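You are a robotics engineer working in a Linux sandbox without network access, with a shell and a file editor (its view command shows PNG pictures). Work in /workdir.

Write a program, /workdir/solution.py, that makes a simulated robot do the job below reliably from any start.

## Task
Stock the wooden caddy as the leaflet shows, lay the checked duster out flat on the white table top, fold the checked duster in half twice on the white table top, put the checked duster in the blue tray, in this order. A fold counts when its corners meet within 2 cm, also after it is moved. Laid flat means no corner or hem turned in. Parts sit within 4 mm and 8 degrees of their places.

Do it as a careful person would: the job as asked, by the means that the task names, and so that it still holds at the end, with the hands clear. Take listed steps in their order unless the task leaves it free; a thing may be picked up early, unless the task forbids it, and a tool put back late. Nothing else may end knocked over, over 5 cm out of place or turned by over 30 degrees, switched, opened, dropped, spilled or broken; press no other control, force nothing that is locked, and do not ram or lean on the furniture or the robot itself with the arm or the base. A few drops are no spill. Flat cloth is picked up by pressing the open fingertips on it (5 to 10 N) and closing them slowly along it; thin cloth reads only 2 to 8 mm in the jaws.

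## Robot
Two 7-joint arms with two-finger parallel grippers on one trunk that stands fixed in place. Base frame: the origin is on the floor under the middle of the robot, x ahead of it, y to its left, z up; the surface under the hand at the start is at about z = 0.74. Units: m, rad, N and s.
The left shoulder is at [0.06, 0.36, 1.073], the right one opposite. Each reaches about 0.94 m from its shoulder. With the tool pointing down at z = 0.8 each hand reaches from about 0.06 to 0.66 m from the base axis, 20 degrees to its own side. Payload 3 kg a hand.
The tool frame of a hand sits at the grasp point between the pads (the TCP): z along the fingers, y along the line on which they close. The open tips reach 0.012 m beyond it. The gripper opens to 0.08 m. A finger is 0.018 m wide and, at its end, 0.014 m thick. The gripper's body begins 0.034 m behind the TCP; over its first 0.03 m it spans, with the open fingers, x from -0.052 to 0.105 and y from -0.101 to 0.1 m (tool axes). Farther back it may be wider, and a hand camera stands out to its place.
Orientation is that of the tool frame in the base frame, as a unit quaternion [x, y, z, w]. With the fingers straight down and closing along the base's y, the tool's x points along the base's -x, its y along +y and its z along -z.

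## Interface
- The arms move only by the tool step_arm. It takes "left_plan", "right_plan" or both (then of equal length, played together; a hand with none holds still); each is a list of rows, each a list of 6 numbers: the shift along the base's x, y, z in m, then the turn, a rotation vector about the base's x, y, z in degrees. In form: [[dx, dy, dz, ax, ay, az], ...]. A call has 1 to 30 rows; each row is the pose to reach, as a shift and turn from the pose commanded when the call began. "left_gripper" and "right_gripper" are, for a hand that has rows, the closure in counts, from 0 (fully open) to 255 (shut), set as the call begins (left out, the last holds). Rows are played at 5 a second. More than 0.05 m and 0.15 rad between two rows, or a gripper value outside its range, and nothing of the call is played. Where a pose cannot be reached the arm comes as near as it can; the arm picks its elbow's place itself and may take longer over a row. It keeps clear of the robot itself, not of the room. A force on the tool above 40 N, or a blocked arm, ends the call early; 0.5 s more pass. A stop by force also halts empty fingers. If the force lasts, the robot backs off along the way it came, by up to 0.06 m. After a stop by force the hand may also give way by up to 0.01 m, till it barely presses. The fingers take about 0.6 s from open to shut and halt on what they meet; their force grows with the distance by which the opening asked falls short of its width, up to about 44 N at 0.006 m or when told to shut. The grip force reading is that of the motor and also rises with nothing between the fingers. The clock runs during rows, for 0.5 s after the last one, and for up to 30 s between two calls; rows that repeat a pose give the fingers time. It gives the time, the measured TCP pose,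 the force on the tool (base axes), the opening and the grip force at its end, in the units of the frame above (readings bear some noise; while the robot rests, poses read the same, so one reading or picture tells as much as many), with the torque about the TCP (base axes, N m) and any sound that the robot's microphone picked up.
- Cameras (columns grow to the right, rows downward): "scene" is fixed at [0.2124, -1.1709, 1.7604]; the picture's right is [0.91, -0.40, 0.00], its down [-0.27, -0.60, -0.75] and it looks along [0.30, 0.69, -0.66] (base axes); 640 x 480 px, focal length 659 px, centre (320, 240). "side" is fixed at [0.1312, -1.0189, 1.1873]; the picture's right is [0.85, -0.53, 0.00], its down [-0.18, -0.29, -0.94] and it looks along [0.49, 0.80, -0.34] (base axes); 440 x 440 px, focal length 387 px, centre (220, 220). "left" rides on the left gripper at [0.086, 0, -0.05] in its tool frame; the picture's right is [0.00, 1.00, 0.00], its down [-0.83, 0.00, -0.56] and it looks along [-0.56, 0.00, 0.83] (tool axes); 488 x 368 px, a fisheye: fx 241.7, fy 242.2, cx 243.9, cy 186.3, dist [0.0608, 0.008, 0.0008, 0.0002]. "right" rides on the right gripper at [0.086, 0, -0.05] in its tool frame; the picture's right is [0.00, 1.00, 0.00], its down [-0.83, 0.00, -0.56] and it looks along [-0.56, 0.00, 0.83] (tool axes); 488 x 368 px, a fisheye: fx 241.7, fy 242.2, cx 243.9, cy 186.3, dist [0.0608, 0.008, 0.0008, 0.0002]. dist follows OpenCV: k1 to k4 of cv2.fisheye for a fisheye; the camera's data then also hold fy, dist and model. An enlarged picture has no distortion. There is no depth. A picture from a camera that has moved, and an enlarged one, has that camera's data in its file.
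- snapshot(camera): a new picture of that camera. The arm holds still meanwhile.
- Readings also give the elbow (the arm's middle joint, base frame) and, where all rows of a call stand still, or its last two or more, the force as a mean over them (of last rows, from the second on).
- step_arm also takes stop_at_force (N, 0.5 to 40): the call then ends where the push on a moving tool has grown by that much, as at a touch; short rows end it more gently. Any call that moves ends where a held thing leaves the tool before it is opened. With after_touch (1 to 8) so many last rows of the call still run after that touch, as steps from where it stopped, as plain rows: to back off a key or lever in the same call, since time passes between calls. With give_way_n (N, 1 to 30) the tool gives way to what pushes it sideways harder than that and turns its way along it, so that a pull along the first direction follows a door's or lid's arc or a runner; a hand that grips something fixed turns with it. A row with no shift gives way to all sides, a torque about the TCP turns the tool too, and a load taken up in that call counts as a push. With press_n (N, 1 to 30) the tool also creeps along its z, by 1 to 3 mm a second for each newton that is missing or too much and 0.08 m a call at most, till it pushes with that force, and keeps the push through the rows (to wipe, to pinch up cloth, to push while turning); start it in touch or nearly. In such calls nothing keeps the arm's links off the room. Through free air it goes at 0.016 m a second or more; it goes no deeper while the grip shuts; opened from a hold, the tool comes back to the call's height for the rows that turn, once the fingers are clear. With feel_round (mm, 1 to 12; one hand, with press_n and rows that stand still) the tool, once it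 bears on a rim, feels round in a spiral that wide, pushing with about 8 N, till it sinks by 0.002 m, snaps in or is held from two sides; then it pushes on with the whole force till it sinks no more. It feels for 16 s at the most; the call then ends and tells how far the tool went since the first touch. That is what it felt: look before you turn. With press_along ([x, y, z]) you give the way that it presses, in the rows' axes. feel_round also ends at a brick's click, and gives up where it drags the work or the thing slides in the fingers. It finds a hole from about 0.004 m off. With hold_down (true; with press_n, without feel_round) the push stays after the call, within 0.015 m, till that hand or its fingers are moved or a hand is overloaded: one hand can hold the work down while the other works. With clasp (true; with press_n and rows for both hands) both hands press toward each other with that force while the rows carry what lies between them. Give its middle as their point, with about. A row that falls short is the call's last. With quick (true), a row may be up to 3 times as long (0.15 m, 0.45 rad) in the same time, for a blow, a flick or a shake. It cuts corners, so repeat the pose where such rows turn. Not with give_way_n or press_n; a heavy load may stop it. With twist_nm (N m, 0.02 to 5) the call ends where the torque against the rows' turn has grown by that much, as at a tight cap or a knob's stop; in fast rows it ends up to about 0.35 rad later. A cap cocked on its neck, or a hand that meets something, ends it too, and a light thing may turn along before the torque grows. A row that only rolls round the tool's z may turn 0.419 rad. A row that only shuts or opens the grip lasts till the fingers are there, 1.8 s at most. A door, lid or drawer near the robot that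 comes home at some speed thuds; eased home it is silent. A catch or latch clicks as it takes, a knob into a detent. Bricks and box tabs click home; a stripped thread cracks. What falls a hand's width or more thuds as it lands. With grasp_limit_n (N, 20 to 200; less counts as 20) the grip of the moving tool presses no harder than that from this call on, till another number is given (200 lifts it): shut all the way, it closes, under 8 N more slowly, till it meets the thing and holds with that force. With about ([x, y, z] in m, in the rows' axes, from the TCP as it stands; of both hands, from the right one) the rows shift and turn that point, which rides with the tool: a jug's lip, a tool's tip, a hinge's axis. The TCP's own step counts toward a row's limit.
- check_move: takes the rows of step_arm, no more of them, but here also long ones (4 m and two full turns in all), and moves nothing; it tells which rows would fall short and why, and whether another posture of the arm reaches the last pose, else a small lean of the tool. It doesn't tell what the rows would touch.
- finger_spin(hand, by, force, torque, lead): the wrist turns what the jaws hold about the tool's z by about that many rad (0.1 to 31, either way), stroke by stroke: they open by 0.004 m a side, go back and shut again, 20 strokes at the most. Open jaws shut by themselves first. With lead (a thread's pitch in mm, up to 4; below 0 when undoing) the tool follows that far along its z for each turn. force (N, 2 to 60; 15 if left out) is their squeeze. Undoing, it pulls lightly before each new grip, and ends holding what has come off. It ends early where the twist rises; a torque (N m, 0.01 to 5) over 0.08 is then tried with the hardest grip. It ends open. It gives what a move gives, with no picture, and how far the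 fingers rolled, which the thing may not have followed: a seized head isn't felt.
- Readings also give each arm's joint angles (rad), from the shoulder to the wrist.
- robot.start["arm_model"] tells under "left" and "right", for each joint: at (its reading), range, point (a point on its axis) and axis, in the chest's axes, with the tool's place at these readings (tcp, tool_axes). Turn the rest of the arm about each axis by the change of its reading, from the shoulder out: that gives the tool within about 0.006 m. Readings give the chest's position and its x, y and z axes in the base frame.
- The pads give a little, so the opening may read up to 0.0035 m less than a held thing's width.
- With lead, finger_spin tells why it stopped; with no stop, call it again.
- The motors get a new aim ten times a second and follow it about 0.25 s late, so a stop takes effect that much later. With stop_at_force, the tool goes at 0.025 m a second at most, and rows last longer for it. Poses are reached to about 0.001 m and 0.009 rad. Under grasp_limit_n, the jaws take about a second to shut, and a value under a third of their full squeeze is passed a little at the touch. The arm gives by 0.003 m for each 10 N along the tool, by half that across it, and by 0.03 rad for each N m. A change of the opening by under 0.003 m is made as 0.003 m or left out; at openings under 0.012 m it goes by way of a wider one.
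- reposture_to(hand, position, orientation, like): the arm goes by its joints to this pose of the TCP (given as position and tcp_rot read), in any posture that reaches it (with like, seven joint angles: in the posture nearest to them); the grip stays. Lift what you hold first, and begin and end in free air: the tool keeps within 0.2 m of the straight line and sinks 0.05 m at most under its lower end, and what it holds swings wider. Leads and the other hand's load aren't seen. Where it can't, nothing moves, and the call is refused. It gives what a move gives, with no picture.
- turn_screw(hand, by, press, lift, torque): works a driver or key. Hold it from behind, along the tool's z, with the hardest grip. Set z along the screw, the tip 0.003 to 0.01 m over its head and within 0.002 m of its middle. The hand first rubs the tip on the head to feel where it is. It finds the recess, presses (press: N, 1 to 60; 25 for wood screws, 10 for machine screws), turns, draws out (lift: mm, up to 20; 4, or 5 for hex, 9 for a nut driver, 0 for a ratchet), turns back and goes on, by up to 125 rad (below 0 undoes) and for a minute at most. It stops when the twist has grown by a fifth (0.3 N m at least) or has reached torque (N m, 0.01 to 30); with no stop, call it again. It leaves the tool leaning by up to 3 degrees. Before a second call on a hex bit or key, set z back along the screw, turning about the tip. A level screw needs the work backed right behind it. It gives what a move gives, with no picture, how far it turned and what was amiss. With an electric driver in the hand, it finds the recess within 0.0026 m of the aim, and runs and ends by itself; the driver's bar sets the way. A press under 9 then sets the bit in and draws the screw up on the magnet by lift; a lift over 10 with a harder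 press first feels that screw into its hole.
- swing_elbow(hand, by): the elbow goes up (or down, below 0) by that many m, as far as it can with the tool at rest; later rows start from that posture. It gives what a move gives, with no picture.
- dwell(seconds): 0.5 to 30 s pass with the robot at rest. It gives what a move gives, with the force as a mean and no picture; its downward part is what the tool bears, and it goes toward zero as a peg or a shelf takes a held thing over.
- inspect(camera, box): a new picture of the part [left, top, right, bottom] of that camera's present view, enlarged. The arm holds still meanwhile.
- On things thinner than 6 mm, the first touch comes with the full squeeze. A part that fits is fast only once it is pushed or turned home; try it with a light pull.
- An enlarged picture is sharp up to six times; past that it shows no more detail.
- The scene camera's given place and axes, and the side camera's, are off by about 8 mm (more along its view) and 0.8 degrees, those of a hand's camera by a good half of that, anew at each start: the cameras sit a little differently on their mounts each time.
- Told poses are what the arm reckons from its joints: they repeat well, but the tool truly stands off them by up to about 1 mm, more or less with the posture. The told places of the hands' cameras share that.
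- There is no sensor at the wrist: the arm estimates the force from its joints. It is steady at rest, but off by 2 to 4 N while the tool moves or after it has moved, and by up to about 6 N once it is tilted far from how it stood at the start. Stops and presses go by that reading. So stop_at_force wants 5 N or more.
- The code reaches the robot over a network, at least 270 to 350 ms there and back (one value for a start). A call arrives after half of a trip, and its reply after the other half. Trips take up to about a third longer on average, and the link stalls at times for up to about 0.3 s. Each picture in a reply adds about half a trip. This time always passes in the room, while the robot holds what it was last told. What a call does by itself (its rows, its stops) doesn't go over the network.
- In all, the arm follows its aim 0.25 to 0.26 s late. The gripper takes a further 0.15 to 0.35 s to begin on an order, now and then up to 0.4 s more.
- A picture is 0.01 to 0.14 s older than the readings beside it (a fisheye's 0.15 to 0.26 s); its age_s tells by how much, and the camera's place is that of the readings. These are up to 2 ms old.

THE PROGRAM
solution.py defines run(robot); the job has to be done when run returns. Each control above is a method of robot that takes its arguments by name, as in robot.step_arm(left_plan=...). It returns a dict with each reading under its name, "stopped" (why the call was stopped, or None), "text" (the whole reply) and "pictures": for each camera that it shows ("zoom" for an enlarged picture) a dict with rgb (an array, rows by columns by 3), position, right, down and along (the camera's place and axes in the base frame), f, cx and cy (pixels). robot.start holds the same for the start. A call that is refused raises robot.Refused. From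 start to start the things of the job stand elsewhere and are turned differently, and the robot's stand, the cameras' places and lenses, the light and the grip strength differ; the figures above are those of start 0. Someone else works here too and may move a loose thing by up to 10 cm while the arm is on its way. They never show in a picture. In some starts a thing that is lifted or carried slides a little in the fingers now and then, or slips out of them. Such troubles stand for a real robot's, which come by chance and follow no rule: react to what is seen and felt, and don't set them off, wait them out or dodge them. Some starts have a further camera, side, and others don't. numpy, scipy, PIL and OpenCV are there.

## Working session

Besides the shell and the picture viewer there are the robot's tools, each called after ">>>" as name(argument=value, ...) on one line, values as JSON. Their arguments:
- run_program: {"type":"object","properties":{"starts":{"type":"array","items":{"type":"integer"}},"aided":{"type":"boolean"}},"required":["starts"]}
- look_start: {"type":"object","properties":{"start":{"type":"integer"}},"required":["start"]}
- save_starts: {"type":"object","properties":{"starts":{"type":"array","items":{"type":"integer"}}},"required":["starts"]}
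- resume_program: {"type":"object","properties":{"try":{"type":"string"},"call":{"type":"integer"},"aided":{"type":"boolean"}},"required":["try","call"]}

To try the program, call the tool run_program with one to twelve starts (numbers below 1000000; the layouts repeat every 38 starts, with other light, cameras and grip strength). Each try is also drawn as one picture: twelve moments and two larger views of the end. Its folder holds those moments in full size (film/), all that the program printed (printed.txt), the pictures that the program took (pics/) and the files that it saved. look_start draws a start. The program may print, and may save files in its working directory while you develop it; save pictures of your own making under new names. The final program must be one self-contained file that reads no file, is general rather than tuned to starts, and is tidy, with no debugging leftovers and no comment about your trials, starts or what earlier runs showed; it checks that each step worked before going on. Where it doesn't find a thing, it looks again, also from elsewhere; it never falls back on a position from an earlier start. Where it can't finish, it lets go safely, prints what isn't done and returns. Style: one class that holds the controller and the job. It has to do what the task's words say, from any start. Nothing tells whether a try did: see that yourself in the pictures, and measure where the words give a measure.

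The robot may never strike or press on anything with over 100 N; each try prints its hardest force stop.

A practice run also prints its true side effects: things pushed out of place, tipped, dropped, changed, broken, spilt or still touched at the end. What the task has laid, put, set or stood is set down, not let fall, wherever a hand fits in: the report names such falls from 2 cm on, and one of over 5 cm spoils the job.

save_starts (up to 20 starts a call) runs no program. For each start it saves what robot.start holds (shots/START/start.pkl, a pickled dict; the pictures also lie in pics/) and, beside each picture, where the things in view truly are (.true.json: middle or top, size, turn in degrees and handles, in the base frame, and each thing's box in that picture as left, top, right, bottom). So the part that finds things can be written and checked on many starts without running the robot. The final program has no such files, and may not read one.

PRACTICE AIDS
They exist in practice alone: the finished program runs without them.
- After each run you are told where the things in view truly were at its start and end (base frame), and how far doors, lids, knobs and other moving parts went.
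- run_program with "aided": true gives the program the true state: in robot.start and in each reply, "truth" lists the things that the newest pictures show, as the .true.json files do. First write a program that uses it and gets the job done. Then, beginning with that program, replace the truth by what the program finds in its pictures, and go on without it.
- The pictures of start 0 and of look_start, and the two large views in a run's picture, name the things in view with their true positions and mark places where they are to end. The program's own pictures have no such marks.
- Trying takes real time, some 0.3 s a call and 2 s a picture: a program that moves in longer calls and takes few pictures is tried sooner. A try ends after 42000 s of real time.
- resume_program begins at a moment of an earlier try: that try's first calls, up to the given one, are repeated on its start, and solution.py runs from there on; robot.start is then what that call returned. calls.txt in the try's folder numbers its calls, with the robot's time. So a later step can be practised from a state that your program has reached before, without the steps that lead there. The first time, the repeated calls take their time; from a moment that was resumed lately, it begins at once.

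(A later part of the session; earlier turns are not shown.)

```bash
cd /workdir && cat src/a_head.py src/g_look.py src/i_flat.py; diff src_112/j_fold.py src/j_fold.py | head -150
```

```text
"""Stock the caddy, lay the duster flat, fold it twice and put it in the tray.

Lengths are in metres and angles in radians, in the base frame unless said
otherwise. A pose is a 4 x 4 matrix; a place on the table is (x, y, yaw).
"""
import itertools
from collections import namedtuple
from contextlib import suppress

import cv2
import numpy as np
from scipy import ndimage
from scipy.optimize import least_squares
from scipy.spatial.transform import Rotation

STEPS = ("stocking the caddy", "laying the duster flat", "folding it twice", "putting it in the tray",
         "drawing the tray back")

HANDS = ("left", "right")
OTHER = {"left": "right", "right": "left"}
SIDE = {"left": 1.0, "right": -1.0}
FULL_OPEN = 0.08
CAMERA_SEAT = np.array([0.086, 0.0, -0.05])
STAND_HALF = np.array([0.165, 0.51])
COLUMN_RADIUS = 0.1
NO_LOAD = np.empty((0, 4))
ELBOW_SWING = np.array([-0.8, 0.0, 1.0, 0.0, 0.0, 0.0, 0.0])

TABLE_Z = 0.74
TABLE_HALF = np.array([0.352, 0.685])
TRAY_HALF = np.array([0.145, 0.1175])
TRAY_HEIGHT = 0.035
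TRAY_FLOOR = 0.004
LEAFLET_HALF_WIDTH = 0.21
LEAFLET_HEIGHT = 0.265
LEAFLET_SETBACK = 0.096
LEAFLET_DEPTH = 0.193

GLARE_GAIN = 0.69
HUES = {"red": 2, "amber": 32, "yellow": 49, "green": 141, "blue": 221}
BOARD_HALF = np.array([0.066, 0.126])
BOARD_Z = TABLE_Z + 0.018
PEG_RADIUS, PEG_Z, DISC_RADIUS = 0.005, TABLE_Z + 0.07, 0.026
HOLE_RADIUS, HOLE_Z, DOT_RADIUS, DOT_X = 0.0173, TABLE_Z + 0.006, 0.0063, -0.056
POST_RADIUS, POST_Z, POST_XY = 0.014, TABLE_Z + 0.08, (-0.031, -0.088)
CARRY_Z = POST_Z + 0.02
JAW_PLAY = 0.011
CADDY_LEEWAY = 0.04
SPINS = np.radians(np.arange(0, 360, 10))

DUSTER_HALF = np.array([0.207, 0.157])
FOLDED_HALF, QUARTER_HALF = DUSTER_HALF[::-1] / [1, 2], DUSTER_HALF[::-1] / 2
CHECK = 0.0356
HEM_STRIPE = 0.0055
HEAP_Z = TABLE_Z + 0.07
PINCH_Z = TABLE_Z + 0.014
THINNEST, DOUBLE, FOURFOLD = 0.0012, 0.00215, 0.0034
SLIDE_SPAN, TIP_SPAN, WIDE_SPAN = 0.02, 0.042, 0.07
RETRY_SPANS = (TIP_SPAN, WIDE_SPAN, 0.052, FULL_OPEN)
INSET = 0.031
NARROWEST = 0.16
LONGEST_HANG = 0.5
DRAG = 0.06
EDGE_GAP = 0.035
PRESS_REACH, FOLD_REACH = 0.36, 0.77
HOVER = 0.08
OVERHANG = 0.0105
SIDESTEPS = 0.03 * np.array(sorted(range(-6, 7), key=abs))
HOOK_TILT, HOOK_INSET, HOOK_DEPTH = 0.25, 0.02, 0.018
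# How far inside the table's edge and how high over it the open hand goes, as its outer finger lifts a hem.
HOOK_TRACK = ((0.008, 0.07), (0.008, 0.0065), (0.028, 0.0065), (0.035, 0.0115), (0.035, 0.025),
              *np.linspace((0.029, 0.0235), (0.009, 0.018), 4))

# A round part: its radius, the radius of its bore, its height, its outer rims as (radius, height),
# how high over its foot it is gripped, and the height at which it enters its seat.
Shape = namedtuple("Shape", "name radius bore height rims grip mouth")
SPOOL = Shape("spool", 0.022, 0.0058, 0.044, ((0.022, 0.0), (0.022, 0.044)), 0.033, PEG_Z)
POT = Shape("pot", 0.018, 0.0, 0.048, ((0.016, 0.002), (0.018, 0.039), (0.018, 0.048)), 0.041, BOARD_Z)
ROLL = Shape("tape roll", 0.027, 0.017, 0.019, ((0.027, 0.0), (0.027, 0.019)), 0.02, POST_Z)

# A part: where its foot is and which way its axis points. The leaflet's steps give that in the caddy's frame.
Part = namedtuple("Part", "colour shape spot axis", defaults=[(0.0, 0.0, 1.0)])
STOCK = (Part("green", SPOOL, (0.036, -0.093, BOARD_Z)), Part("yellow", SPOOL, (0.036, -0.031, BOARD_Z)),
         Part("red", SPOOL, (0.036, 0.031, BOARD_Z)), Part("white", SPOOL, (0.036, 0.093, BOARD_Z)),
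         Part("yellow", POT, (-0.028, -0.019, HOLE_Z)), Part("red", POT, (-0.028, 0.037, HOLE_Z)),
         Part("blue", POT, (-0.028, 0.093, HOLE_Z)),
         *(Part("amber", ROLL, (*POST_XY, BOARD_Z + below * ROLL.height)) for below in range(3)))

# A way to take cloth: how much it promises, the two spots to pinch, how far it will hang, and whether nearly open.
Hold = namedtuple("Hold", "merit spots hang opened")



    # ------------------------------------------------------------ seeing the duster

    def on_fittings(self, view):
        """The pixels of a view that the stocked caddy and the leaflet take up."""
        return covered(view, [hull_of_block(block(self.caddy, BOARD_HALF, POST_Z))]) | self.on_leaflet(view)

    def duster_outline(self, views):
        """The duster's outline (anticlockwise, a point every 2 mm) in views, and whether the last shows it whole."""
        raster = level_grid(self.table, 0.8, 0.002, TABLE_Z + 0.002)
        layers = []
        for view in views:
            layer = sample(view, raster, np.where(self.on_fittings(view), np.float32("nan"), redness(view["image"])))
            layer[unit(view["frame"][:3, 3] - raster)[..., 2] < 0.55] = np.nan
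            layers.append(layer - np.nanpercentile(layer[within(self.table, TABLE_HALF, raster) & (layer > -0.1)], 35))
        red = np.fmin.reduce(layers)
        checks = cv2.morphologyEx(np.uint8(red > 0.09), cv2.MORPH_OPEN, disc(1))
        border = largest_patch(checks, 12)
        if len(border[0]) < 130:
            return None, False
        return evenly(raster[border][:, :2], 0.002), not ndimage.maximum_filter(np.isnan(layers[-1]), 11)[border].any()

    @staticmethod
    def sharpen(view, outline):
        """An outline drawn anew from an enlarged view, in which even the cream checks are warmer than the table."""
        raster = level_grid(outline.mean(0), 0.36, 0.0015, TABLE_Z + 0.002)
        red, green, blue = np.moveaxis(np.log(sample(view, raster, cv2.GaussianBlur(view["image"], (0, 0), 1.2)) + 8), -1, 0)
        inside = cv2.fillPoly(np.zeros(red.shape, np.uint8), [np.int32((outline - raster[0, 0, :2]) / 0.0015)], 1)
        near, tones = cv2.dilate(inside, disc(13)) > 0, np.nan_to_num(np.dstack([red - blue, -green]))
        tones -= np.median(tones[~near & (red > 4.4)], 0)
        bare = np.float32(~near & (np.abs(tones) < [0.08, 0.4]).all(-1))[..., None].repeat(2, -1)
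        tones -= cv2.GaussianBlur(tones * bare, (0, 0), 12) / (cv2.GaussianBlur(bare, (0, 0), 12) + 1e-3)
        warmth, shade = np.moveaxis(tones, -1, 0)
        warm = warmth > np.maximum(0.3 * cv2.dilate(warmth, disc(3)), np.maximum(0.35 * shade, 0.035))
        cloth = cv2.morphologyEx(np.uint8(np.where(np.isnan(red), inside, near & warm)), cv2.MORPH_OPEN, disc(1))
        cloth = np.uint8(ndimage.binary_propagation(cloth & inside, mask=cloth))
        return evenly(raster[largest_patch(cloth, 8)][:, :2], 0.002)

    def see_duster(self, aside=0.0):
        """The duster's outline, seen from above where it last lay or, failing that, sought over the whole table.

        aside turns the camera, for a second opinion.
        """
        views, outline = [], None
        for turn, beyond in ((0.0, 0.04), (0.0, 0.07), (-0.8, 0.04), (0.8, 0.0), (-1.4, 0.07)):
            yaw = self.table[2] + turn + aside
            view = self.look_at(self.duster + beyond * heading(yaw), 0.47, slant=0.15 + 2 * beyond, yaw=yaw)
            views += [] if view is None else [view]
            outline, whole = self.duster_outline(views) if views else (None, False)
            if outline is None:
                outline, whole = self.duster_outline(self.survey(0.05 * turn))[0], False
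            if outline is not None:
                self.duster = (outline.min(0) + outline.max(0)) / 2
            if whole:
                views = [self.enlarge(view, at_height(self.duster, TABLE_Z), length(outline - self.duster).max() + 0.02)]
                outline = self.sharpen(views[0], outline)
                break
        if outline is None:
            raise RuntimeError("the duster was not found")
        self.note_duster(views, outline)  # dev
        self.duster_view = views[-1]
        return outline

    # ------------------------------------------------------------ laying the duster flat

    def trail(self, tips, span):
        """Lift the duster by one tip (or, at need, its middle), so that it untwists, and trail it out on the table."""
        places = [(to_base(tip[:3], [-0.04, 0.0, tip[2]]), 0.7 * rank) for rank, tip in enumerate(tips[:3])]
        grips = [(np.array([*place, PINCH_Z + 0.01]), {hand: np.zeros(3)}, {"on": cost})
                 for place, cost in (*places, ([*self.duster, np.pi / 2], 8.0)) for hand in HANDS]
        _, plan, end = self.plan_lay(grips, LONGEST_HANG, 0.14, span, (LONGEST_HANG, 0.05, 0.02))
        print("  act tr")  # dev
        self.pinch(plan, span)
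        self.follow(plan, 2, 6, 0.03, settle=6)
        self.follow(plan, 6, -1, 0.025)
        self.duster = to_base(end, [-0.2, 0.0])
        self.let_go(plan, TIP_SPAN)

    def plan_spread(self, hold, span):
        """Plan to lay the duster out from a hold. A whole hem is let go beyond the edge, where it cannot turn in."""
        grips = []
        for way, back in itertools.product((1, -1), (False, True)):
            place, grip = self.ridge_grip(*hold.spots[::way])
            if back:
                place[2], grip = wrap(place[2] + np.pi), {hand: -pinch for hand, pinch in grip.items()}
            grips.append((place, grip, {"out": 0.0, "in": 5.0, "on": 7.0} if hold.opened else {"in": 0.0, "on": 2.0}))
        width = max(length(hold.spots[0] - hold.spots[1]) + 2 * INSET, 2 * DUSTER_HALF[1])
        return self.plan_lay(grips, hold.hang, width, span, (0.08, 0.04, 0.012))

    def pull_taut(self, plan, station, end):
        """Draw the hands apart till the cloth between them is taut, and widen the rest of their plan to match."""
        across = unit(self.aim["left"][:2, 3] - self.aim["right"][:2, 3])
        shifts = {}
        for hand in HANDS:
            arm = self.aim[hand][:2, 3] - self.arms[hand]["points"][0, :2]
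            shifts[hand] = 0.06 * SIDE[hand] * across
            shifts[hand] *= length(arm + shifts[hand]) < max(0.72, length(arm) + 0.005)
        if self.nudge(shifts, 0.005, stop_at_force=5):
            self.nudge({hand: -0.006 * SIDE[hand] * across for hand in HANDS})
        self.check_hold(HANDS)
        print("  taut %.3f" % length(self.aim["left"][:2, 3] - self.aim["right"][:2, 3]))  # dev
        balls, choices = self.gripper_balls(TIP_SPAN), []
        for shift in to_base([0.0, 0.0, end[2]], grid([0.0, 0.03], np.arange(-0.08, 0.09, 0.02))):
            paths = {hand: [shifted(pose, 0.0, (self.aim[hand] - way["path"][station])[:2, 3] + shift)
                            for pose in way["path"]] for hand, way in plan.items()}
            centres = np.array([transform(pose, balls[:, :3]) for path in paths.values() for pose in path[station:]])
            able = all(self.can_follow(hand, path[station + 1:-1]) for hand, path in paths.items())
            room = min((gap(self.obstacles(), centres) - balls[:, 3]).min(), 0.01)
            choices.append((room + 0.015 * able - 0.01 * length(shift), paths))
        for hand, path in max(choices, key=lambda choice: choice[0])[1].items():
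            plan[hand]["path"] = path

    def spread(self, hold, plan, end, span):
        """Lift the duster with both hands as planned, pull it taut between them and draw it out on the table."""
        print("  act %s%.1f" % ("W" if hold.opened else "H", hold.merit), end)  # dev
        self.pinch(plan, span)
        self.follow(plan, 2, 6, 0.03, settle=2)
        self.pull_taut(plan, 5, end)
        self.note_hang()  # dev
        self.follow(plan, 6, -3, 0.025)
        self.follow(plan, -3, -1, 0.01)
        self.duster = to_base(end, [-hold.hang / 2, 0.0])
        self.let_go(plan, TIP_SPAN)

    def plan_slide(self, outline):
        """If the duster hangs open over the table's edge, a plan to press on its far corners and slide it in."""
        depths, widths = (to_local(self.table, outline) + [TABLE_HALF[0], 0.0]).T
        across = widths[depths > 0.6 * depths.max()]
        if depths.min() > 0.006 or depths.max() < 0.13 or np.ptp(across) < 0.29:
            return None
        for back in (0.06, 0.04, 0.1, 0.14):
            tracks, full = {}, 2 * DUSTER_HALF[int(np.ptp(across) > 0.36)]
            for hand, side in SIDE.items():
                along = (across.min() + across.max()) / 2 + side * max(np.ptp(across) / 2 - 0.05, 0.115)
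                depth = depths[np.abs(widths - along) < 0.01].max()
                shift = np.clip(full + EDGE_GAP - depth, 0.02, 0.13)
                rows = np.array([[0.0, 0.0, 0.0], [shift, 0.003 * side, 0.0]]) + [depth - back - TABLE_HALF[0], along, self.table[2]]
                tracks[hand] = np.c_[to_base(self.table, rows), [PINCH_Z + 0.008] * 2]
            inset = min(length(outline - track[0, :2]).min() for track in tracks.values())
            plan = inset > 0.025 and self.plan_pinches(tracks, SLIDE_SPAN, pressed=(0, 1))
            if plan and self.free_room(outline + shift * heading(self.table[2]), 1).min() > 0.005:
                return plan
        return None

    def open_up(self, outline, marks, held, stuck, misses, chance):
        """Lift the duster and lay it down more open. What hung free the last time is better than the spots held.

        If that left it stuck, it is best taken crosswise now. After misses the jaws open wider, a little aside.
        chance tells how much of the choice is left to the dice.
        """
        def doubt(spots):
            alike = (unit(spots[0] - spots[-1]) @ unit(held[0] - held[-1])) ** 2 if held and stuck else 0.0
            return sum(length(spots - spot).min() < 0.07 for spot in held) ** 2 + 6 * alike + chance * self.dice.random()

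        best, most, span = None, 0.3, RETRY_SPANS[misses % len(RETRY_SPANS)]
        aside = self.dice.uniform(-0.006, 0.006, (2, 2)) * min(misses, 2)
        holds = [hold._replace(merit=hold.merit - 0.16 * (doubt(hold.spots) - chance / 2), spots=hold.spots + aside)
                 for hold in holds_of(self.duster_view, outline, marks, self.table) if not self.folded]
        print("  holds", *["%.2f%s" % (hold.merit, "W" * int(hold.opened)) for hold in holds])  # dev
        for hold in sorted(holds, key=lambda hold: -hold.merit):
            if hold.merit > most + 0.1:
                with suppress(RuntimeError):
                    cost, *how = self.plan_spread(hold, span)
                    if hold.merit - 0.08 * cost > most:
                        best, most = (hold, *how), hold.merit - 0.08 * cost
        if best is not None:
            self.spread(*best, span)
        else:
            tips = sorted(tips_of(outline), key=lambda tip: tip[3] + doubt(tip[None, :2]) - 10 * length(tip[:2] - self.duster))
            self.trail(tips, FULL_OPEN if self.folded else span)
        self.folded = False

    def lay_flat(self, anew):
        """Open the duster up till it lies flat; if anew, it is laid out at least once."""
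        held, misses, slides, share = [], 0, 0, 0.0
        for attempt in range(40):
            outline = self.see_duster()
            marks, inward = hem_marks(self.duster_view, outline), slides < 3 and self.plan_slide(outline)
            slides = slides + 1 if inward else 0
            if attempt >= anew and not inward and lies_flat(outline, marks, 0.0005 * max(attempt - 8, 0)):
                print("  flat True")  # dev
                return
            try:
                if inward:
                    print("  act sl")  # dev
                    self.slide(inward, SLIDE_SPAN)
                    held = [spot + np.diff(inward["left"]["path"], axis=0)[1, :2, 3] for spot in held]
                else:
                    stuck, share = 0.7 < share_open(outline) < share + 0.03, share_open(outline)
                    self.open_up(outline, marks, held, stuck, misses, 2 * misses + min(0.04 * attempt ** 2, 8))
                    held, misses = [pose[:2, 3] for pose in self.aim.values() if pose[2, 3] < CARRY_Z + HOVER], 0
            except RuntimeError as trouble:
                print(f"Trouble in laying the duster out: {trouble}")
                self.put_down()
                misses += 1
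        raise RuntimeError("it would not lie flat")

61a62,78
>     def pat_down(self, half, chosen, top):
>         """Pat chosen corners of a sheet flat to the height top, working outward with the shut fingers: gripping curls them."""
>         corners = self.see_sheet(half, self.table[2], 0.02)
>         for k in chosen:
>             yaw = bearing(unit(corners[k] - corners[k - 1]) + unit(corners[k] - corners[k - 3]))
>             tracks = [np.array([[*corners[k] - inset * heading(yaw), yaw + turn, top + 0.032] for inset in (0.036, 0.021, 0.006)])
>                       for turn in np.arange(4) * np.pi / 4]
>             with suppress(RuntimeError):
>                 plan = self.cheapest(self.plan_pinches({hand: track}, 0.0, pressed=()) for hand in HANDS for track in tracks)
>                 (hand, way), = plan.items()
>                 self.come_down(plan, 0.0)
>                 self.move({hand: [shifted(pose, down * (top - tip_height(pose, 0.014))) for pose in way["path"][1:-1] for down in (0.5, 1, 1, 0.2)]},
>                           0.005, exact=False, stop_at_force=8)
>                 print("  pat", k, self.readings["stopped"])  # dev
>                 self.withdraw(plan)
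>                 self.set_jaws(plan, FULL_OPEN)
> 
81c98
<         If the far hem is hard to reach, the hands first draw the sheet a way off the table.
---
>         First the hands draw the sheet taut and, if its far hem is hard to reach, a way off the table.
85c102,103
<         for draw in dict.fromkeys(np.clip([excess, max(excess, 0.0) + 0.04, max(excess, 0.0) + 0.08, 1.0, 0.0], 0.0, 0.35 * along)):
---
>         draws = np.r_[max(excess, 0.02) + np.array([0.0, 0.04, 0.08, 1.0]), 0.02, 0.01, 0.0]
>         for draw in dict.fromkeys(np.minimum(draws, 0.35 * along)):
117c135
<         for attempt in range(7):
---
>         for attempt in range(9):
125c143,145
<             facing += self.slide(self.cheapest([self.plan_shove(start, goal, half)]), FULL_OPEN)
---
>             way = np.r_[(goal - start)[:2], wrap(goal[2] - start[2])]
>             plans = (self.plan_shove(start, start + share * way, half) for share in (1.0, 0.5, 0.25))
>             facing += self.slide(self.cheapest(itertools.islice(filter(None, plans), 1)), FULL_OPEN)
146a167,179
>     def aim_fold(self, corners, plan):
>         """At the top of a fold, correct the rest of its plan by where the sheet's far end now lies.
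> 
>         A side that has come closer than it was drawn has that much more cloth in the jaws, so its hand stops short.
>         """
>         drawn, ahead = np.diff(plan["left"]["path"], axis=0)[8, :2, 3], heading(self.table[2])
>         drift, fars = self.drift(corners, drawn), at_height(corners[::3] + drawn, 0.0)
>         extras = (self.hook_places(corners)[:, :2] - corners[1:3] + (fars - transform(drift, fars))[:, :2]) @ ahead
>         print("  drift extras", extras * 1000 - 2.5)  # dev
>         for way, extra in zip(plan.values(), np.clip(extras - 0.0025, 0.0, 0.03)):
>             way["path"] = list(drift @ way["path"])
>             way["path"][11:14] = shifted(way["path"][11], -extra), *(shifted(pose, 0.0, -extra * ahead) for pose in way["path"][12:14])
> 
163c196
<             if min(map(self.opening, HANDS)) > thickness:
---
>             if min(map(self.opening, HANDS)) > thickness and (thickness < FOURFOLD or self.lifts_all(corners, plan)):
171a205,216
>     def lifts_all(self, corners, plan):
>         """Raise a hem a little, as planned, and see that no layer stays on the table. If one does, it is lowered again."""
>         self.follow(plan, 10, 12, 0.012)
>         patch = grid(np.arange(0.002, 0.024, 0.003), np.arange(-0.021, 0.022, 0.003))
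>         spots = at_height(to_base(self.hook_places(corners)[:, None], patch), TABLE_Z + 0.002)
>         red = np.array([reddish(sample(self.look(hand), spots)) for hand in HANDS])
>         print("X left", np.nanmean(red, 2).round(2).tolist(), np.isfinite(red).mean(2).round(2).tolist())  # dev
>         if np.nansum(red - 0.25, (0, 2)).max() <= 0:
>             return True
>         self.follow(plan, 10, 11, 0.008)
>         return False
> 
187,189c232
<         drift = self.drift(corners, (plan["left"]["path"][9] - plan["left"]["path"][8])[:2, 3])
<         for way in plan.values():
<             way["path"] = list(drift @ way["path"])
---
>         self.aim_fold(corners, plan)
241,242c284,285
<             (start, 0.03, 0.04), (start, 0.09, 0.12), (start, 0.11, 0.19), (end, 0.11, 0.19), (end, 0.11, 0.155),
<             (end, 0.005, 0.048), (end, -0.045, 0.015), (end, -0.08, 0.016), (end, -0.08, HOVER))]
---
>             (start, 0.03, 0.04), (start, 0.058, 0.06), (start, 0.09, 0.12), (start, 0.11, 0.19), (end, 0.11, 0.19),
>             (end, 0.11, 0.155), (end, 0.005, 0.048), (end, -0.045, 0.015), (end, -0.08, 0.016), (end, -0.08, HOVER))]
267c310
<         self.follow(plan, 10, 13, 0.012)
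---
>         self.follow(plan, 12, 14, 0.012)
269c312
<         self.follow(plan, 13, 14, 0.02, settle=5)
---
>         self.follow(plan, 14, 15, 0.02, settle=5)
271c314
<         self.follow(plan, 14, -2, 0.012)
---
>         self.follow(plan, 15, -2, 0.012)
```

```bash
cd /workdir && cat src/c_control.py; cat tools/fs.py tools/sp.py tools/hist.py
```

```text
class Job:
    """The controller of the two arms, and the job that it does.

    A step that cannot go on raises RuntimeError; its caller tries again or gives up.
    """

    def __init__(self, robot):
        self.robot = robot
        self.readings = dict(robot.start)
        self.arms = {hand: self.arm_model(hand) for hand in HANDS}
        self.aim = {hand: self.pose(hand) for hand in HANDS}
        self.mount = {hand: np.eye(4) for hand in HANDS}
        self.rest, self.gains = {}, {}
        self.saved = {}  # dev
        self.table = self.tray = self.leaflet = self.caddy = self.duster = self.duster_view = None
        self.loose, self.seated, self.heap, self.blocked = [], [], [], []
        self.folded, self.knocks, self.steps_done = False, 0, 0
        self.dice = np.random.default_rng(0)
        self.spans, self.caddy_shift = dict.fromkeys(HANDS, FULL_OPEN - JAW_PLAY), np.zeros(2)
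        self.load = dict.fromkeys(HANDS, NO_LOAD)

    # ------------------------------------------------------------ readings and moves

    def pose(self, hand):
        """The measured pose of a hand."""
        return rigid(Rotation.from_quat(self.readings[hand + "_tcp_rot"]).as_matrix(),
                     self.readings[hand + "_position"])

    def joints(self, hand):
        """The measured joint angles of an arm."""
        return np.array(self.readings[hand + "_joint angles"], float)

    def opening(self, hand):
        """The measured gap between a hand's pads."""
        return float(self.readings[hand + "_gripper_width"])

    def order(self, control, **arguments):
        """Call one of the robot's controls and keep its readings."""
        try:
            reply = getattr(self.robot, control)(**arguments)
        except self.robot.Refused as refusal:
            raise RuntimeError(f"{control} was refused: {refusal}") from refusal
        self.readings.update(reply)
        if "left the tool" in (reply.get("stopped") or ""):
            self.load = dict.fromkeys(HANDS, NO_LOAD)
        return reply

    def move(self, paths, step=0.04, settle=0, opening=None, exact=True, **options):
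        """Take hands along straight lines through their waypoints, in step.

        Returns whether a touch ended the move. Without options that ask for
        touch, a stop raises RuntimeError, and so does a missed goal of an exact move.
        """
        rows = subdivide({hand: np.array([[self.aim[hand], *path, *path[-1:] * settle]])
                          for hand, path in paths.items()}, step, 0.14)
        for first in range(1, next(iter(rows.values())).shape[1], 30):
            arguments = dict(options)
            for hand in paths:
                poses, start = rows[hand][0, first:first + 30], self.aim[hand]
                arguments[hand + "_plan"] = np.hstack([poses[:, :3, 3] - start[:3, 3],
                                                       np.degrees(turn_between(start, poses))]).tolist()
                if opening is not None:
                    arguments[hand + "_gripper"] = int(round(255 * (1 - opening / FULL_OPEN)))
            reply = self.order("step_arm", **arguments)
            short = "out of reach" in reply["text"]
            for hand in paths:
                strayed = reply["stopped"] or short or "press_n" in options
                self.aim[hand] = self.pose(hand) if strayed else rows[hand][0, first:first + 30][-1]
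            if (short and exact) or (reply["stopped"] and not {"stop_at_force", "press_n"} & set(options)):
                raise RuntimeError(reply["stopped"] or "a pose was out of reach")
            if reply["stopped"] or short:
                break
        return bool(reply["stopped"])

    def set_jaws(self, hands, opening, **options):
        """Open or shut the jaws of hands that stay where they are. Returns whether a touch cut that short."""
        return self.move({hand: [self.aim[hand]] for hand in hands}, opening=opening, **options)

    def route(self, hand, postures, goal):
        """The room on, and the stations of, an arm's best way to the joint angles goal from the arms' postures."""
        start, other = postures[hand], postures[OTHER[hand]]
        if np.abs(goal - start).max() < 0.02:
            return 1.0, []
        ends = np.array([start, goal])
        routes = [[]]
        for rise in (0.07, 0.16):
            raised = np.array([shifted(pose, rise) for pose in self.flange(hand, ends)])
            above = self.solve(hand, ends, raised, 8)[0]
            routes += [[above[0]], [above[1]], [above[0], above[1]]]
        if hand in self.rest:
            routes += [[self.rest[hand]], [above[0], self.rest[hand], above[1]]]
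        rooms = [self.route_room(hand, [start, *route, goal], other) for route in routes]
        chosen = next(route for route, room in zip(routes, rooms) if room >= min(0.025, max(rooms) - 0.002))
        return max(rooms) - min(0.002, self.route_room(hand, [start, start], other) - 0.002), [*chosen, goal]

    def stations(self, orders):
        """The way through free air by the first roomy one of orders, all lists of (hand, joint angles), or None."""
        best, most = None, 0.0
        for order in orders:
            postures, stations, least = {hand: self.joints(hand) for hand in HANDS}, [], 1.0
            for hand, goal in order:
                room, route = self.route(hand, postures, goal)
                postures[hand], least = goal, min(least, room)
                stations += [(hand, posture) for posture in route]
            if least >= most:
                best, most = stations, least + 0.003
            if most > 0.02:
                break
        return best

    def travel(self, *orders):
        """Take the arms through free air by one of orders. Where there is no way, they draw back and try other elbows."""
        def swung(hand, goal):
            return self.solve(hand, goal[None] + swing * ELBOW_SWING, self.flange(hand, goal[None]), 8)[0][0]

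        for swing in (0.0, 0.0, -0.7, 0.7):
            stations = self.stations([(hand, swung(hand, goal)) for hand, goal in order] for order in orders)
            if stations is not None:
                try:
                    for hand, posture in stations:
                        self.reposture(hand, posture)
                    return
                except RuntimeError as trouble:
                    if not isinstance(trouble.__cause__, self.robot.Refused):
                        raise
            self.draw_back()
        raise RuntimeError("the arms have no free way")

    def draw_back(self):
        """Raise the hands over the things on the table and take them a little toward where they wait."""
        paths = {}
        for hand, posture in self.rest.items():
            way, up = (self.flange(hand, posture[None])[0] - self.aim[hand])[:2, 3], max(CARRY_Z - self.aim[hand][2, 3], 0)
            paths[hand] = [shifted(self.aim[hand], up), shifted(self.aim[hand], up + 0.02, min(length(way), 0.08) * unit(way))]
        if paths:
            self.move(paths)

    def reposture(self, hand, posture):
        """Turn an arm's joints evenly to a posture, in two legs if the tool would swing wide."""
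        if self.knocks > 2:
            raise InterruptedError("the arms keep meeting things that were not seen")
        joints = np.linspace(self.joints(hand), posture, 13)
        poses = self.flange(hand, joints)
        tips = poses[:, :3, 3]
        if (min(tips[[0, -1], 2]) - tips[:, 2].min() > 0.035
                or length(tips - np.linspace(tips[0], tips[-1], 13)).max() > 0.15):
            self.reposture(hand, joints[6])
        reply = self.order("reposture_to", hand=hand, position=tips[-1].tolist(), like=posture.tolist(),
                           orientation=Rotation.from_matrix(poses[-1, :3, :3]).as_quat().tolist())
        self.aim[hand] = self.pose(hand) if reply["stopped"] else poses[-1]
        self.knocks += "force" in (reply["stopped"] or "")
        if reply["stopped"]:
            raise RuntimeError(reply["stopped"])

    def park(self, hand):
        """Draw an arm back to its own side, clear of the work."""
        if hand not in self.rest:
            shoulder, side = self.arms[hand]["points"][0, :2], SIDE[hand]
            choices = [(abs(swing - 0.6) + 4 * reach,
                        [tool_pose(at_height(shoulder + reach * heading(side * swing), TABLE_Z + 0.3), side * swing)])
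                       for swing in np.arange(-0.6, 0.9, 0.15) for reach in (0.33, 0.39)]
            found = self.plan({hand: choices}, margin=0.04)
            if found is None:
                raise RuntimeError(f"the {hand} arm has no place to wait")
            self.rest[hand] = found[hand]["posture"]
        self.travel([(hand, self.rest[hand])])

    # ------------------------------------------------------------ arm model and planning

    def arm_model(self, hand):
        """The joints of an arm in the base frame, and balls that fill its links."""
        told = self.robot.start["arm_model"][hand]
        chest = rigid(np.transpose(self.robot.start["chest axes"]), self.robot.start["chest position"])
        points, axes = transform(chest, told["point"]), unit(np.array(told["axis"]) @ chest[:3, :3].T)
        tool = chest @ rigid(Rotation.from_matrix(np.transpose(told["tool_axes"])).as_matrix(), told["tcp"])
        upper = unit(points[2] - points[1])
        fore = axes[4] * np.sign(axes[4] @ (points[4] - points[3]))
        inward, fingers = -SIDE[hand] * axes[5], tool[:3, 2]
        hub = tool[:3, 3] + fingers * ((points[5] - tool[:3, 3]) @ fingers)
        balls = [(2, points[1] + along * upper, 0.06) for along in (0.12, 0.22)]
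        balls += [(3, points[3] + across * axes[3], 0.057) for across in (-0.06, 0.0, 0.06)]
        balls += [(4, points[4] - back * fore + across * inward, radius) for back, across, radius in (
            (0.29, 0.0, 0.06), (0.22, 0.0, 0.06), (0.17, 0.045, 0.05), (0.12, 0.075, 0.038),
            (0.07, 0.085, 0.038), (0.0, 0.08, 0.052), (0.0, 0.04, 0.05), (0.0, -0.005, 0.05))]
        balls += [(5, hub + along * fingers, 0.047) for along in (-0.035, 0.0, 0.04, 0.075)]
        low, high = np.transpose(told["range"])
        return {"zero": np.array(told["at"]), "low": low + 0.04, "high": high - 0.04, "points": points, "axes": axes,
                "tool": tool, "links": np.array([ball[0] for ball in balls]),
                "balls": np.array([[*ball[1], ball[2]] for ball in balls])}

    @staticmethod
    def gripper_balls(opening):
        """Balls (x, y, z, radius in the tool frame) that fill the gripper; the fingers come first."""
        fingers = [(0.0, side * (opening / 2 + out), z, radius)
                   for out, z, radius in ((0.007, 0.004, 0.0085), (0.008, -0.008, 0.009),
                                          (0.013, -0.02, 0.01), (0.016, -0.032, 0.012)) for side in (-1, 1)]
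        body = [(0.0, y, -0.057, 0.023) for y in np.linspace(-0.081, 0.081, 9)]
        body += [(0.0, y, -0.09, 0.026) for y in np.linspace(-0.078, 0.078, 5)]
        fittings = [(-0.034, 0.0, -0.064, 0.024), (0.089, 0.0, -0.067, 0.021), (0.056, 0.0, -0.087, 0.014),
                    (-0.048, 0.048, -0.135, 0.026), (-0.048, -0.048, -0.135, 0.026)]
        return np.array(fingers + body + fittings)

    def link_frames(self, hand, joints):
        """How each link has moved from the model's posture, for rows of joint angles."""
        arm = self.arms[hand]
        turns = (joints - arm["zero"])[..., None] * arm["axes"]
        frames = np.zeros((len(joints), 7, 4, 4))
        frames[..., :3, :3] = Rotation.from_rotvec(turns.reshape(-1, 3)).as_matrix().reshape(-1, 7, 3, 3)
        frames[..., :3, 3] = arm["points"] - np.einsum("nkij,kj->nki", frames[..., :3, :3], arm["points"])
        frames[..., 3, 3] = 1
        for k in range(1, 7):
            frames[:, k] = frames[:, k - 1] @ frames[:, k]
        return frames

    def flange(self, hand, joints):
        """The tool poses for rows of joint angles."""
        return self.link_frames(hand, joints)[:, 6] @ self.arms[hand]["tool"]

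    def body(self, hand, joints, opening, laden=False):
        """Centres (per row of joint angles) and radii of the balls of gripper, arm and, if laden, what it holds."""
        arm, gripper = self.arms[hand], self.gripper_balls(opening)
        gripper = np.vstack([gripper, self.load[hand]]) if laden else gripper
        centres = np.vstack([transform(arm["tool"], gripper[:, :3]), arm["balls"][:, :3]])
        frames = self.link_frames(hand, joints)[:, np.r_[np.full(len(gripper), 6), arm["links"]], :3]
        return (np.einsum("nkij,kj->nki", frames[..., :3], centres) + frames[..., 3],
                np.r_[gripper[:, 3], arm["balls"][:, 3]])

    def solve(self, hand, joints, goals, rounds):
        """Move rows of joint angles by the least change toward poses; also tells which get there."""
        arm = self.arms[hand]
        for remaining in range(rounds, -1, -1):
            frames = self.link_frames(hand, joints)
            tools = frames[:, 6] @ arm["tool"]
            error = np.hstack([goals[:, :3, 3] - tools[:, :3, 3], 0.3 * turn_between(tools, goals)])
            if remaining == 0 or np.abs(error).max() < 1e-5:
                break
            axes = np.einsum("nkij,kj->nki", frames[..., :3, :3], arm["axes"])
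            points = np.einsum("nkij,kj->nki", frames[..., :3, :3], arm["points"]) + frames[..., :3, 3]
            rates = np.concatenate([np.cross(axes, tools[:, None, :3, 3] - points), 0.3 * axes], 2)
            normal = rates.transpose(0, 2, 1) @ rates + 1e-4 * np.eye(6)
            change = (rates @ np.linalg.solve(normal, error[..., None]))[..., 0]
            change /= np.maximum(np.abs(change).max(1, keepdims=True) / 0.5, 1)
            joints = np.clip(joints + change, arm["low"], arm["high"])
        wrist = frames[:, 4, :3, :3] @ arm["points"][4] + frames[:, 4, :3, 3]
        return joints, (length(error) < 0.001) & (length(wrist - arm["points"][0]) < 0.711)

    def obstacles(self, without=None):
        """All that the arms must keep off but the table top; without is a part to leave out."""
        found = [block([*to_base(self.table, way * (TABLE_HALF + 2)), self.table[2]], (2, 2), 3.0)
                 for way in np.eye(2)]
        if self.leaflet is None:
            found.append(block([*to_base(self.table, [0.22, 0]), self.table[2]], (0.12, TABLE_HALF[1]),
                               TABLE_Z + LEAFLET_HEIGHT))
        for share in np.linspace(0, 1, 8, endpoint=False) if self.leaflet is not None else ():
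            front = share * LEAFLET_SETBACK
            found.append(block([*to_base(self.leaflet, [(front + LEAFLET_DEPTH) / 2, 0]), self.leaflet[2]],
                               ((LEAFLET_DEPTH - front) / 2, LEAFLET_HALF_WIDTH),
                               TABLE_Z + (share + 0.125) * LEAFLET_HEIGHT))
        for way in np.vstack([np.eye(2), -np.eye(2)]) if self.tray is not None else ():
            found.append(block([*to_base(self.tray, way * (TRAY_HALF - 0.002)), self.tray[2]],
                               np.where(way, 0.002, TRAY_HALF), TABLE_Z + TRAY_HEIGHT))
        return found + self.caddy_obstacles(without)

    def room(self, centres, radii, obstacles):
        """How far rows of balls keep from obstacles, from the robot's stand and, the fingers apart, from the table."""
        tops = gap([block(self.table, TABLE_HALF, TABLE_Z), block((0, 0, 0), STAND_HALF, TABLE_Z + 0.01)], centres) - radii
        columns = [block([*arm["points"][0, :2], 0], (0, 0), arm["points"][0, 2] - 0.1, COLUMN_RADIUS)
                   for arm in self.arms.values()]
        return np.minimum((gap([*obstacles, *columns], centres) - radii).min(-1), tops[..., 8:].min(-1))

    @staticmethod
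    def room_between(first, second):
        """How far two arms, each given as centres and radii, keep apart beyond what the robot demands."""
        distance = length(first[0][..., :, None, :] - second[0][..., None, :, :])
        return (distance - first[1][:, None] - second[1]).min((-1, -2)) - 0.025

    def route_room(self, hand, postures, other):
        """The least room on an arm's way by the joints through postures, the other arm being in a posture."""
        joints = np.vstack([np.linspace(start, end, 24) for start, end in zip(postures, postures[1:])])
        centres, radii = body = self.body(hand, joints, self.opening(hand), laden=True)
        return min(self.room(*body, self.obstacles()).min(), (centres[..., 2] - radii).min() - TABLE_Z,
                   self.room_between(body, self.body(OTHER[hand], other[None], FULL_OPEN)).min())

    def trace(self, hand, paths, elbows):
        """The joint angles along finely cut paths, and which of the paths the arm can follow."""
        side, first = SIDE[hand], paths[:, 0]
        toward = bearing(first[:, :2, 3] - 0.2 * first[:, :2, 2] - self.arms[hand]["points"][0, :2])
        roll = side * (bearing(first[:, :2, 1] - leftward(first[:, :2, 0])) - np.pi / 2 - toward)
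        middle = (self.arms[hand]["low"][6] + self.arms[hand]["high"][6]) / 2
        joints = [0.0, 0.4, 0.0, 1.9, 0.0, 0.9, 0.0] + np.outer(elbows, ELBOW_SWING)
        joints[:, 0] -= side * toward
        joints[:, 6] = middle + wrap(roll - middle)
        joints, able = self.solve(hand, joints, first, 14)
        course = np.repeat(joints[:, None], paths.shape[1], 1)
        for k in range(1, paths.shape[1]):
            live = np.flatnonzero(able)
            if len(live):
                course[live, k], able[live] = self.solve(hand, course[live, k - 1], paths[live, k], 3)
        return course, able

    def can_follow(self, hand, path):
        """Whether an arm can go on from where it is through waypoints."""
        joints, able = self.joints(hand)[None], [True]
        for pose in subdivide({hand: np.array([[self.aim[hand], *path]])}, 0.06, 0.35)[hand][0, 1:]:
            if able[0]:
                joints, able = self.solve(hand, joints, pose[None], 3)
        return able[0]

    def plan(self, choices, opening=FULL_OPEN, margin=0.01, obstacles=None, swings=(0.0, -0.7, 0.7)):
        """The cheapest of each hand's (cost, waypoints) choices that the arms can follow together.

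        Gives, per hand, the choice's index, path, cost and starting posture, or None.
        """
        obstacles = self.obstacles() if obstacles is None else obstacles
        fine = subdivide({hand: np.array([path for _, path in options]) for hand, options in choices.items()},
                         0.06, 0.35)
        ranked = {}
        for hand, options in choices.items():
            index, elbows = np.tile(np.arange(len(options)), len(swings)), np.repeat(swings, len(options))
            course, able = self.trace(hand, fine[hand][index], elbows)
            if not able.any():
                return None
            course, index, elbows = course[able], index[able], elbows[able]
            centres, radii = self.body(hand, course.reshape(-1, 7), opening)
            centres = centres.reshape(*course.shape[:2], -1, 3)
            room = self.room(centres, radii, obstacles).min(1)
            cost = (np.array([options[i][0] for i in index]) + 0.2 * np.abs(elbows)
                    + 40 * np.maximum(margin + 0.012 - room, 0) + 0.02 * length(course[:, 0] - self.joints(hand)))
            ranked[hand] = [{"index": index[i], "path": options[index[i]][1], "cost": cost[i],
                             "posture": course[i, 0], "body": (centres[i], radii)}
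                            for i in np.argsort(cost) if room[i] >= margin][:40]
        for picks in sorted(itertools.product(*ranked.values()), key=lambda ps: sum(p["cost"] for p in ps)):
            bodies = [pick["body"] for pick in picks]
            idle = OTHER[next(iter(choices))]
            if len(picks) == 1:
                bodies.append(self.body(idle, self.rest.get(idle, self.joints(idle))[None], FULL_OPEN))
            if self.room_between(*[(c[:1], r) for c, r in bodies]).min() > 0.005 \
                    and self.room_between(*bodies).min() > 0.005:
                return dict(zip(choices, picks))
        return None

    @staticmethod
    def cost_of(plan):
        """What a plan costs in all."""
        return sum(way["cost"] for way in plan.values())

    def cheapest(self, plans):
        """The cheapest of plans, of which some may be None."""
        best = min(filter(None, plans), key=self.cost_of, default=None)
        if best is None:
            raise RuntimeError("no hand can get there")
        return best

    def take_up(self, plan):
        """Bring the arms to the start of a plan; an arm that has no part in it waits aside."""
        for hand in HANDS:
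            if hand not in plan:
                self.park(hand)
        orders = list(itertools.permutations([(hand, way["posture"]) for hand, way in plan.items()]))
        self.travel(*orders, *([(order[-1][0], self.rest[order[-1][0]]), *order] for order in orders))

# fs.py MINRUN 1|2 : per fold: hem heights in the jaws, far end's slide apex->over, landing error (along, across)
import sys,re,ast,glob,pickle,numpy as np
np.set_printoptions(precision=0,suppress=True)
P=lambda l:np.array(ast.literal_eval(re.search(r'\[\[.*?\]\]',l).group()))
for f in sorted(glob.glob('runs/*/log.txt')):
    if int(f[5:8])<int(sys.argv[1]): continue
    k=None; st={}
    for l in open(f):
        if l.startswith('  DUSTER'):
            n=int(l.split()[1])
            if 'over' in st and k==sys.argv[2]:
                d=pickle.load(open(f[:-7]+'dust%02d.pkl'%n,'rb')); d0=pickle.load(open(f[:-7]+'dust%02d.pkl'%(n-1),'rb')); y=d['state']['table'][2]
                R=np.array([[np.cos(y),-np.sin(y),0],[np.sin(y),np.cos(y),0],[0,0,1]]); D0=np.array(d0['truth']['own_corners'])@R*1000; D=np.array(d['truth']['own_corners'])@R*1000
                o=np.lexsort((-D0[:,1],D0[:,0]>D0[:,0].mean())); D=D[o]; E=D[:2]-(D[2:] if k=='1' else D[2:].mean(0)); I=lambda a:np.round(a).astype(int)
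                print(f[5:17].replace('start',''),'dr',st['draw'],'ov',st['start'][:2,0],'hem',st['shut'][:2,2]-30,*st['w'],'hookpull',(st['shut']-st['start'])[2:,0],'far',(st['apex'][2:,0]+int(st['draw'])-(414 if k=='1' else 314)),'slide',(st['over']-st['apex'])[2:,0],'land',I(E[:,0]),I(E[:,1]),'z',I(D[:,2]-740),'top',round(d['truth']['top_z']*1000-740), '<%d>'%np.linalg.norm(D[:,None]-D,axis=-1).max() if k=='2' else '')
            st={}
        if l.startswith('  P '):
            st[l.split()[1]]=P(l); st['draw']=l.split()[-1]
            if 'shut' in l: st['w']=re.findall(r'w([\d.]+)',l)
            if 'start' in l: m=P(l)[:,0].max(); k='1' if m>360 else '2' if m>250 else 's'
# sp.py runs... : per look after flat: the pair gaps / spread, corner heights, and events
import sys,re,pickle,numpy as np
for r in sys.argv[1:]:
    out=''; on=False
    for l in open(r+'/log.txt'):
        if l.startswith('  flat True'): on=True; out+='\n   F'
        elif l.startswith('  act'): on=False
        elif not on: continue
        elif l.startswith('  DUSTER'):
            k=int(l.split()[1]); D=np.array(pickle.load(open(r+'/dust%02d.pkl'%k,'rb'))['truth']['own_corners'])*1000
            a=np.linalg.norm(D-np.roll(D,-1,0),axis=1); m=np.linalg.norm(D[:,None]-D,axis=-1).max(); z='z'+','.join('%d'%v for v in np.sort(D[:,2]-740)[2:])
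            out+=' %d:'%k+(z if a.min()>250 else '%d/%d%s'%(*a[a<200][:2],z) if m>250 else '<%d%s>'%(m,z))
        elif l.startswith('  P shut'): out+=' HOOK'
        elif l.startswith('Trouble'): out+=' !'+l.split()[-1]
    print(r[5:],out)
import sys,re
for r in sys.argv[1:]:
    out=''; lays={}
    for l in open(r+'/log.txt'):
        if l.startswith('  DUSTER'): out+=' | %s:%d'%(l.split()[1],100*float(l.split()[-1]))
        elif l.startswith('  taut'): out+='/%s'%l.split()[1][2:4]
        elif l.startswith('  lay'): lays[re.search(r'\[.*\]',l)[0]]=l.split()[-3][:2]
        elif l.startswith('  flat True'): out+='F'
        elif l.startswith('  act'): m=re.search(r'\[.*\]',l); out+=' '+l.split()[1]+(lays.get(m[0],'?') if m else '')
        elif l.startswith('Trouble'): out+=' !'+('reach' if 'reach' in l else 'fing' if 'fingers' in l else 'force' if 'force' in l else l.split()[-1])
        elif l.startswith('  crumpled'): out+=' cr'
        elif l.startswith('Traceback'): out+=' CRASH'
        elif l.startswith('  FOLD'): out+=' ['+l.split('| e')[-1].strip()+']'
        elif l.startswith('STAGE stowed') or l.startswith('STAGE home'): out+=' %s %.0f'%(l.split()[1],1000*float(l.split()[2]))
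    print(r[5:],out)
```

```bash
cd /workdir && python3 tools/fs.py 108 1; echo; python3 tools/fs.py 108 2
```

```text
112_191 dr 58 ov [-11  -8] hem [12  6] 1.8 1.8 hookpull [-4  0] far [-13 -17] slide [8 9] land [6 0] [-5 -2] z [ 4 15  5  1] top 15 
112_241 dr 38 ov [ -8 -10] hem [1 3] 1.8 1.8 hookpull [0 0] far [ -2 -14] slide [ 0 14] land [-3 -8] [-4  3] z [6 3 5 1] top 12 
112_266 dr 27 ov [-9 -9] hem [14  1] 1.9 1.9 hookpull [-6 -1] far [-16  -3] slide [7 1] land [ 7 -4] [-7 -2] z [5 2 1 1] top 9 
112_268 dr 91 ov [ -6 -10] hem [13 -5] 2.1 2.4 hookpull [ -5 -20] far [-18 -30] slide [3 7] land [10 14] [-5 -1] z [1 1 1 1] top 15 
112_269 dr 59 ov [-7 -7] hem [12  1] 2.2 1.9 hookpull [-7  0] far [-17  -2] slide [ 5 -1] land [3 0] [-11  -3] z [2 5 1 3] top 13 
112_270 dr 53 ov [-3 -6] hem [3 4] 2.0 2.3 hookpull [-2 -7] far [ -2 -18] slide [-3 12] land [-1 -3] [-3 -1] z [ 6 18  1  1] top 18 
112_271 dr 0 ov [-10  -8] hem [ 3 13] 2.0 2.0 hookpull [-1 -1] far [-10 -12] slide [7 6] land [2 3] [-8 -1] z [ 4 11  1  3] top 11 
112_272 dr 63 ov [-13 -13] hem [14 14] 1.8 2.2 hookpull [-2  0] far [-16 -14] slide [ 5 13] land [12 -3] [-8 -2] z [2 2 4 1] top 15 
112_273 dr 17 ov [-11 -13] hem [ 2 12] 1.9 1.9 hookpull [0 0] far [ -1 -16] slide [-1 13] land [-3 -3] [-5 -4] z [3 5 1 1] top 11 
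112_274 dr 95 ov [-7 -9] hem [ 3 -4] 1.8 2.7 hookpull [ -5 -13] far [-12 -28] slide [ 2 13] land [8 7] [-4 12] z [ 2 10  1  4] top 18 
114_268 dr 94 ov [-9 -8] hem [ 7 -7] 2.1 2.4 hookpull [ -3 -14] far [-11 -31] slide [8 7] land [ 6 14] [-4  0] z [1 1 1 1] top 15 
114_268 dr 98 ov [-7 -9] hem [2 2] 1.8 1.8 hookpull [0 0] far [-1 -3] slide [2 1] land [-6  0] [ 0 -1] z [3 9 1 7] top 13 
115_268 dr 94 ov [-8 -8] hem [12  3] 1.8 2.4 hookpull [-28 -22] far [-27 -29] slide [1 0] land [-16 -13] [-41   5] z [25 24  1  1] top 26 

112_191 dr 0 ov [-3 -7] hem [-2 -1] 2.4 2.4 hookpull [1 0] far [-2 -5] slide [-5 -3] land [-2 -5] [ 1 -1] z [7 8 6 3] top 19 <7>
112_241 dr 0 ov [-11  -8] hem [14 17] 2.8 2.8 hookpull [-7 -7] far [-12 -16] slide [13 14] land [-4  2] [ 0 -2] z [7 4 1 3] top 20 <9>
112_266 dr 0 ov [-13 -17] hem [7 5] 2.6 2.6 hookpull [2 2] far [-17 -16] slide [12 14] land [-4 -7] [4 3] z [2 5 1 2] top 15 <10>
112_268 dr 16 ov [ -7 -11] hem [8 0] 2.4 2.8 hookpull [-3 -1] far [-15 -14] slide [3 5] land [  1 -11] [-2 -6] z [21 13  1  1] top 21 <23>
112_269 dr 0 ov [  0 -10] hem [-2 -2] 2.6 2.6 hookpull [0 0] far [-8 -6] slide [20 20] land [-1 -7] [3 2] z [ 4 10  1  3] top 15 <10>
112_270 dr 0 ov [-11  -9] hem [-2  9] 2.7 2.7 hookpull [-1 -1] far [-12 -13] slide [7 9] land [-14   0] [ 1 -3] z [12 11  1 10] top 18 <17>
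112_271 dr 0 ov [-1 -8] hem [4 5] 2.7 2.5 hookpull [-1  0] far [-6 -7] slide [2 4] land [-1 -4] [-2 -2] z [8 9 7 1] top 17 <8>
112_272 dr 0 ov [ -3 -11] hem [-1  1] 2.5 3.6 hookpull [2 1] far [-8 -5] slide [3 3] land [-9 -9] [ 7 -4] z [3 9 1 2] top 23 <13>
112_273 dr 0 ov [-13 -12] hem [ 5 12] 2.7 2.6 hookpull [-1 -3] far [-16 -14] slide [11 11] land [-2  5] [-11 -15] z [8 7 1 4] top 21 <18>
114_268 dr 16 ov [ -9 -11] hem [15  3] 2.4 2.4 hookpull [-5 -3] far [-12 -11] slide [10 10] land [ -5 -19] [10  9] z [16 10  1  1] top 19 <28>
114_268 dr 13 ov [-9 -9] hem [-11  15] 3.2 2.8 hookpull [-7 -6] far [-18 -17] slide [17 16] land [-14   6] [-2 -7] z [22 18  5  7] top 23 <21>
115_268 dr 20 ov [-12  34] hem [ 5 -7] 2.4 2.4 hookpull [-1 -3] far [ -7 -11] slide [0 2] land [ -3 -10] [19 -1] z [ 7  8  1 22] top 25 <53>
```

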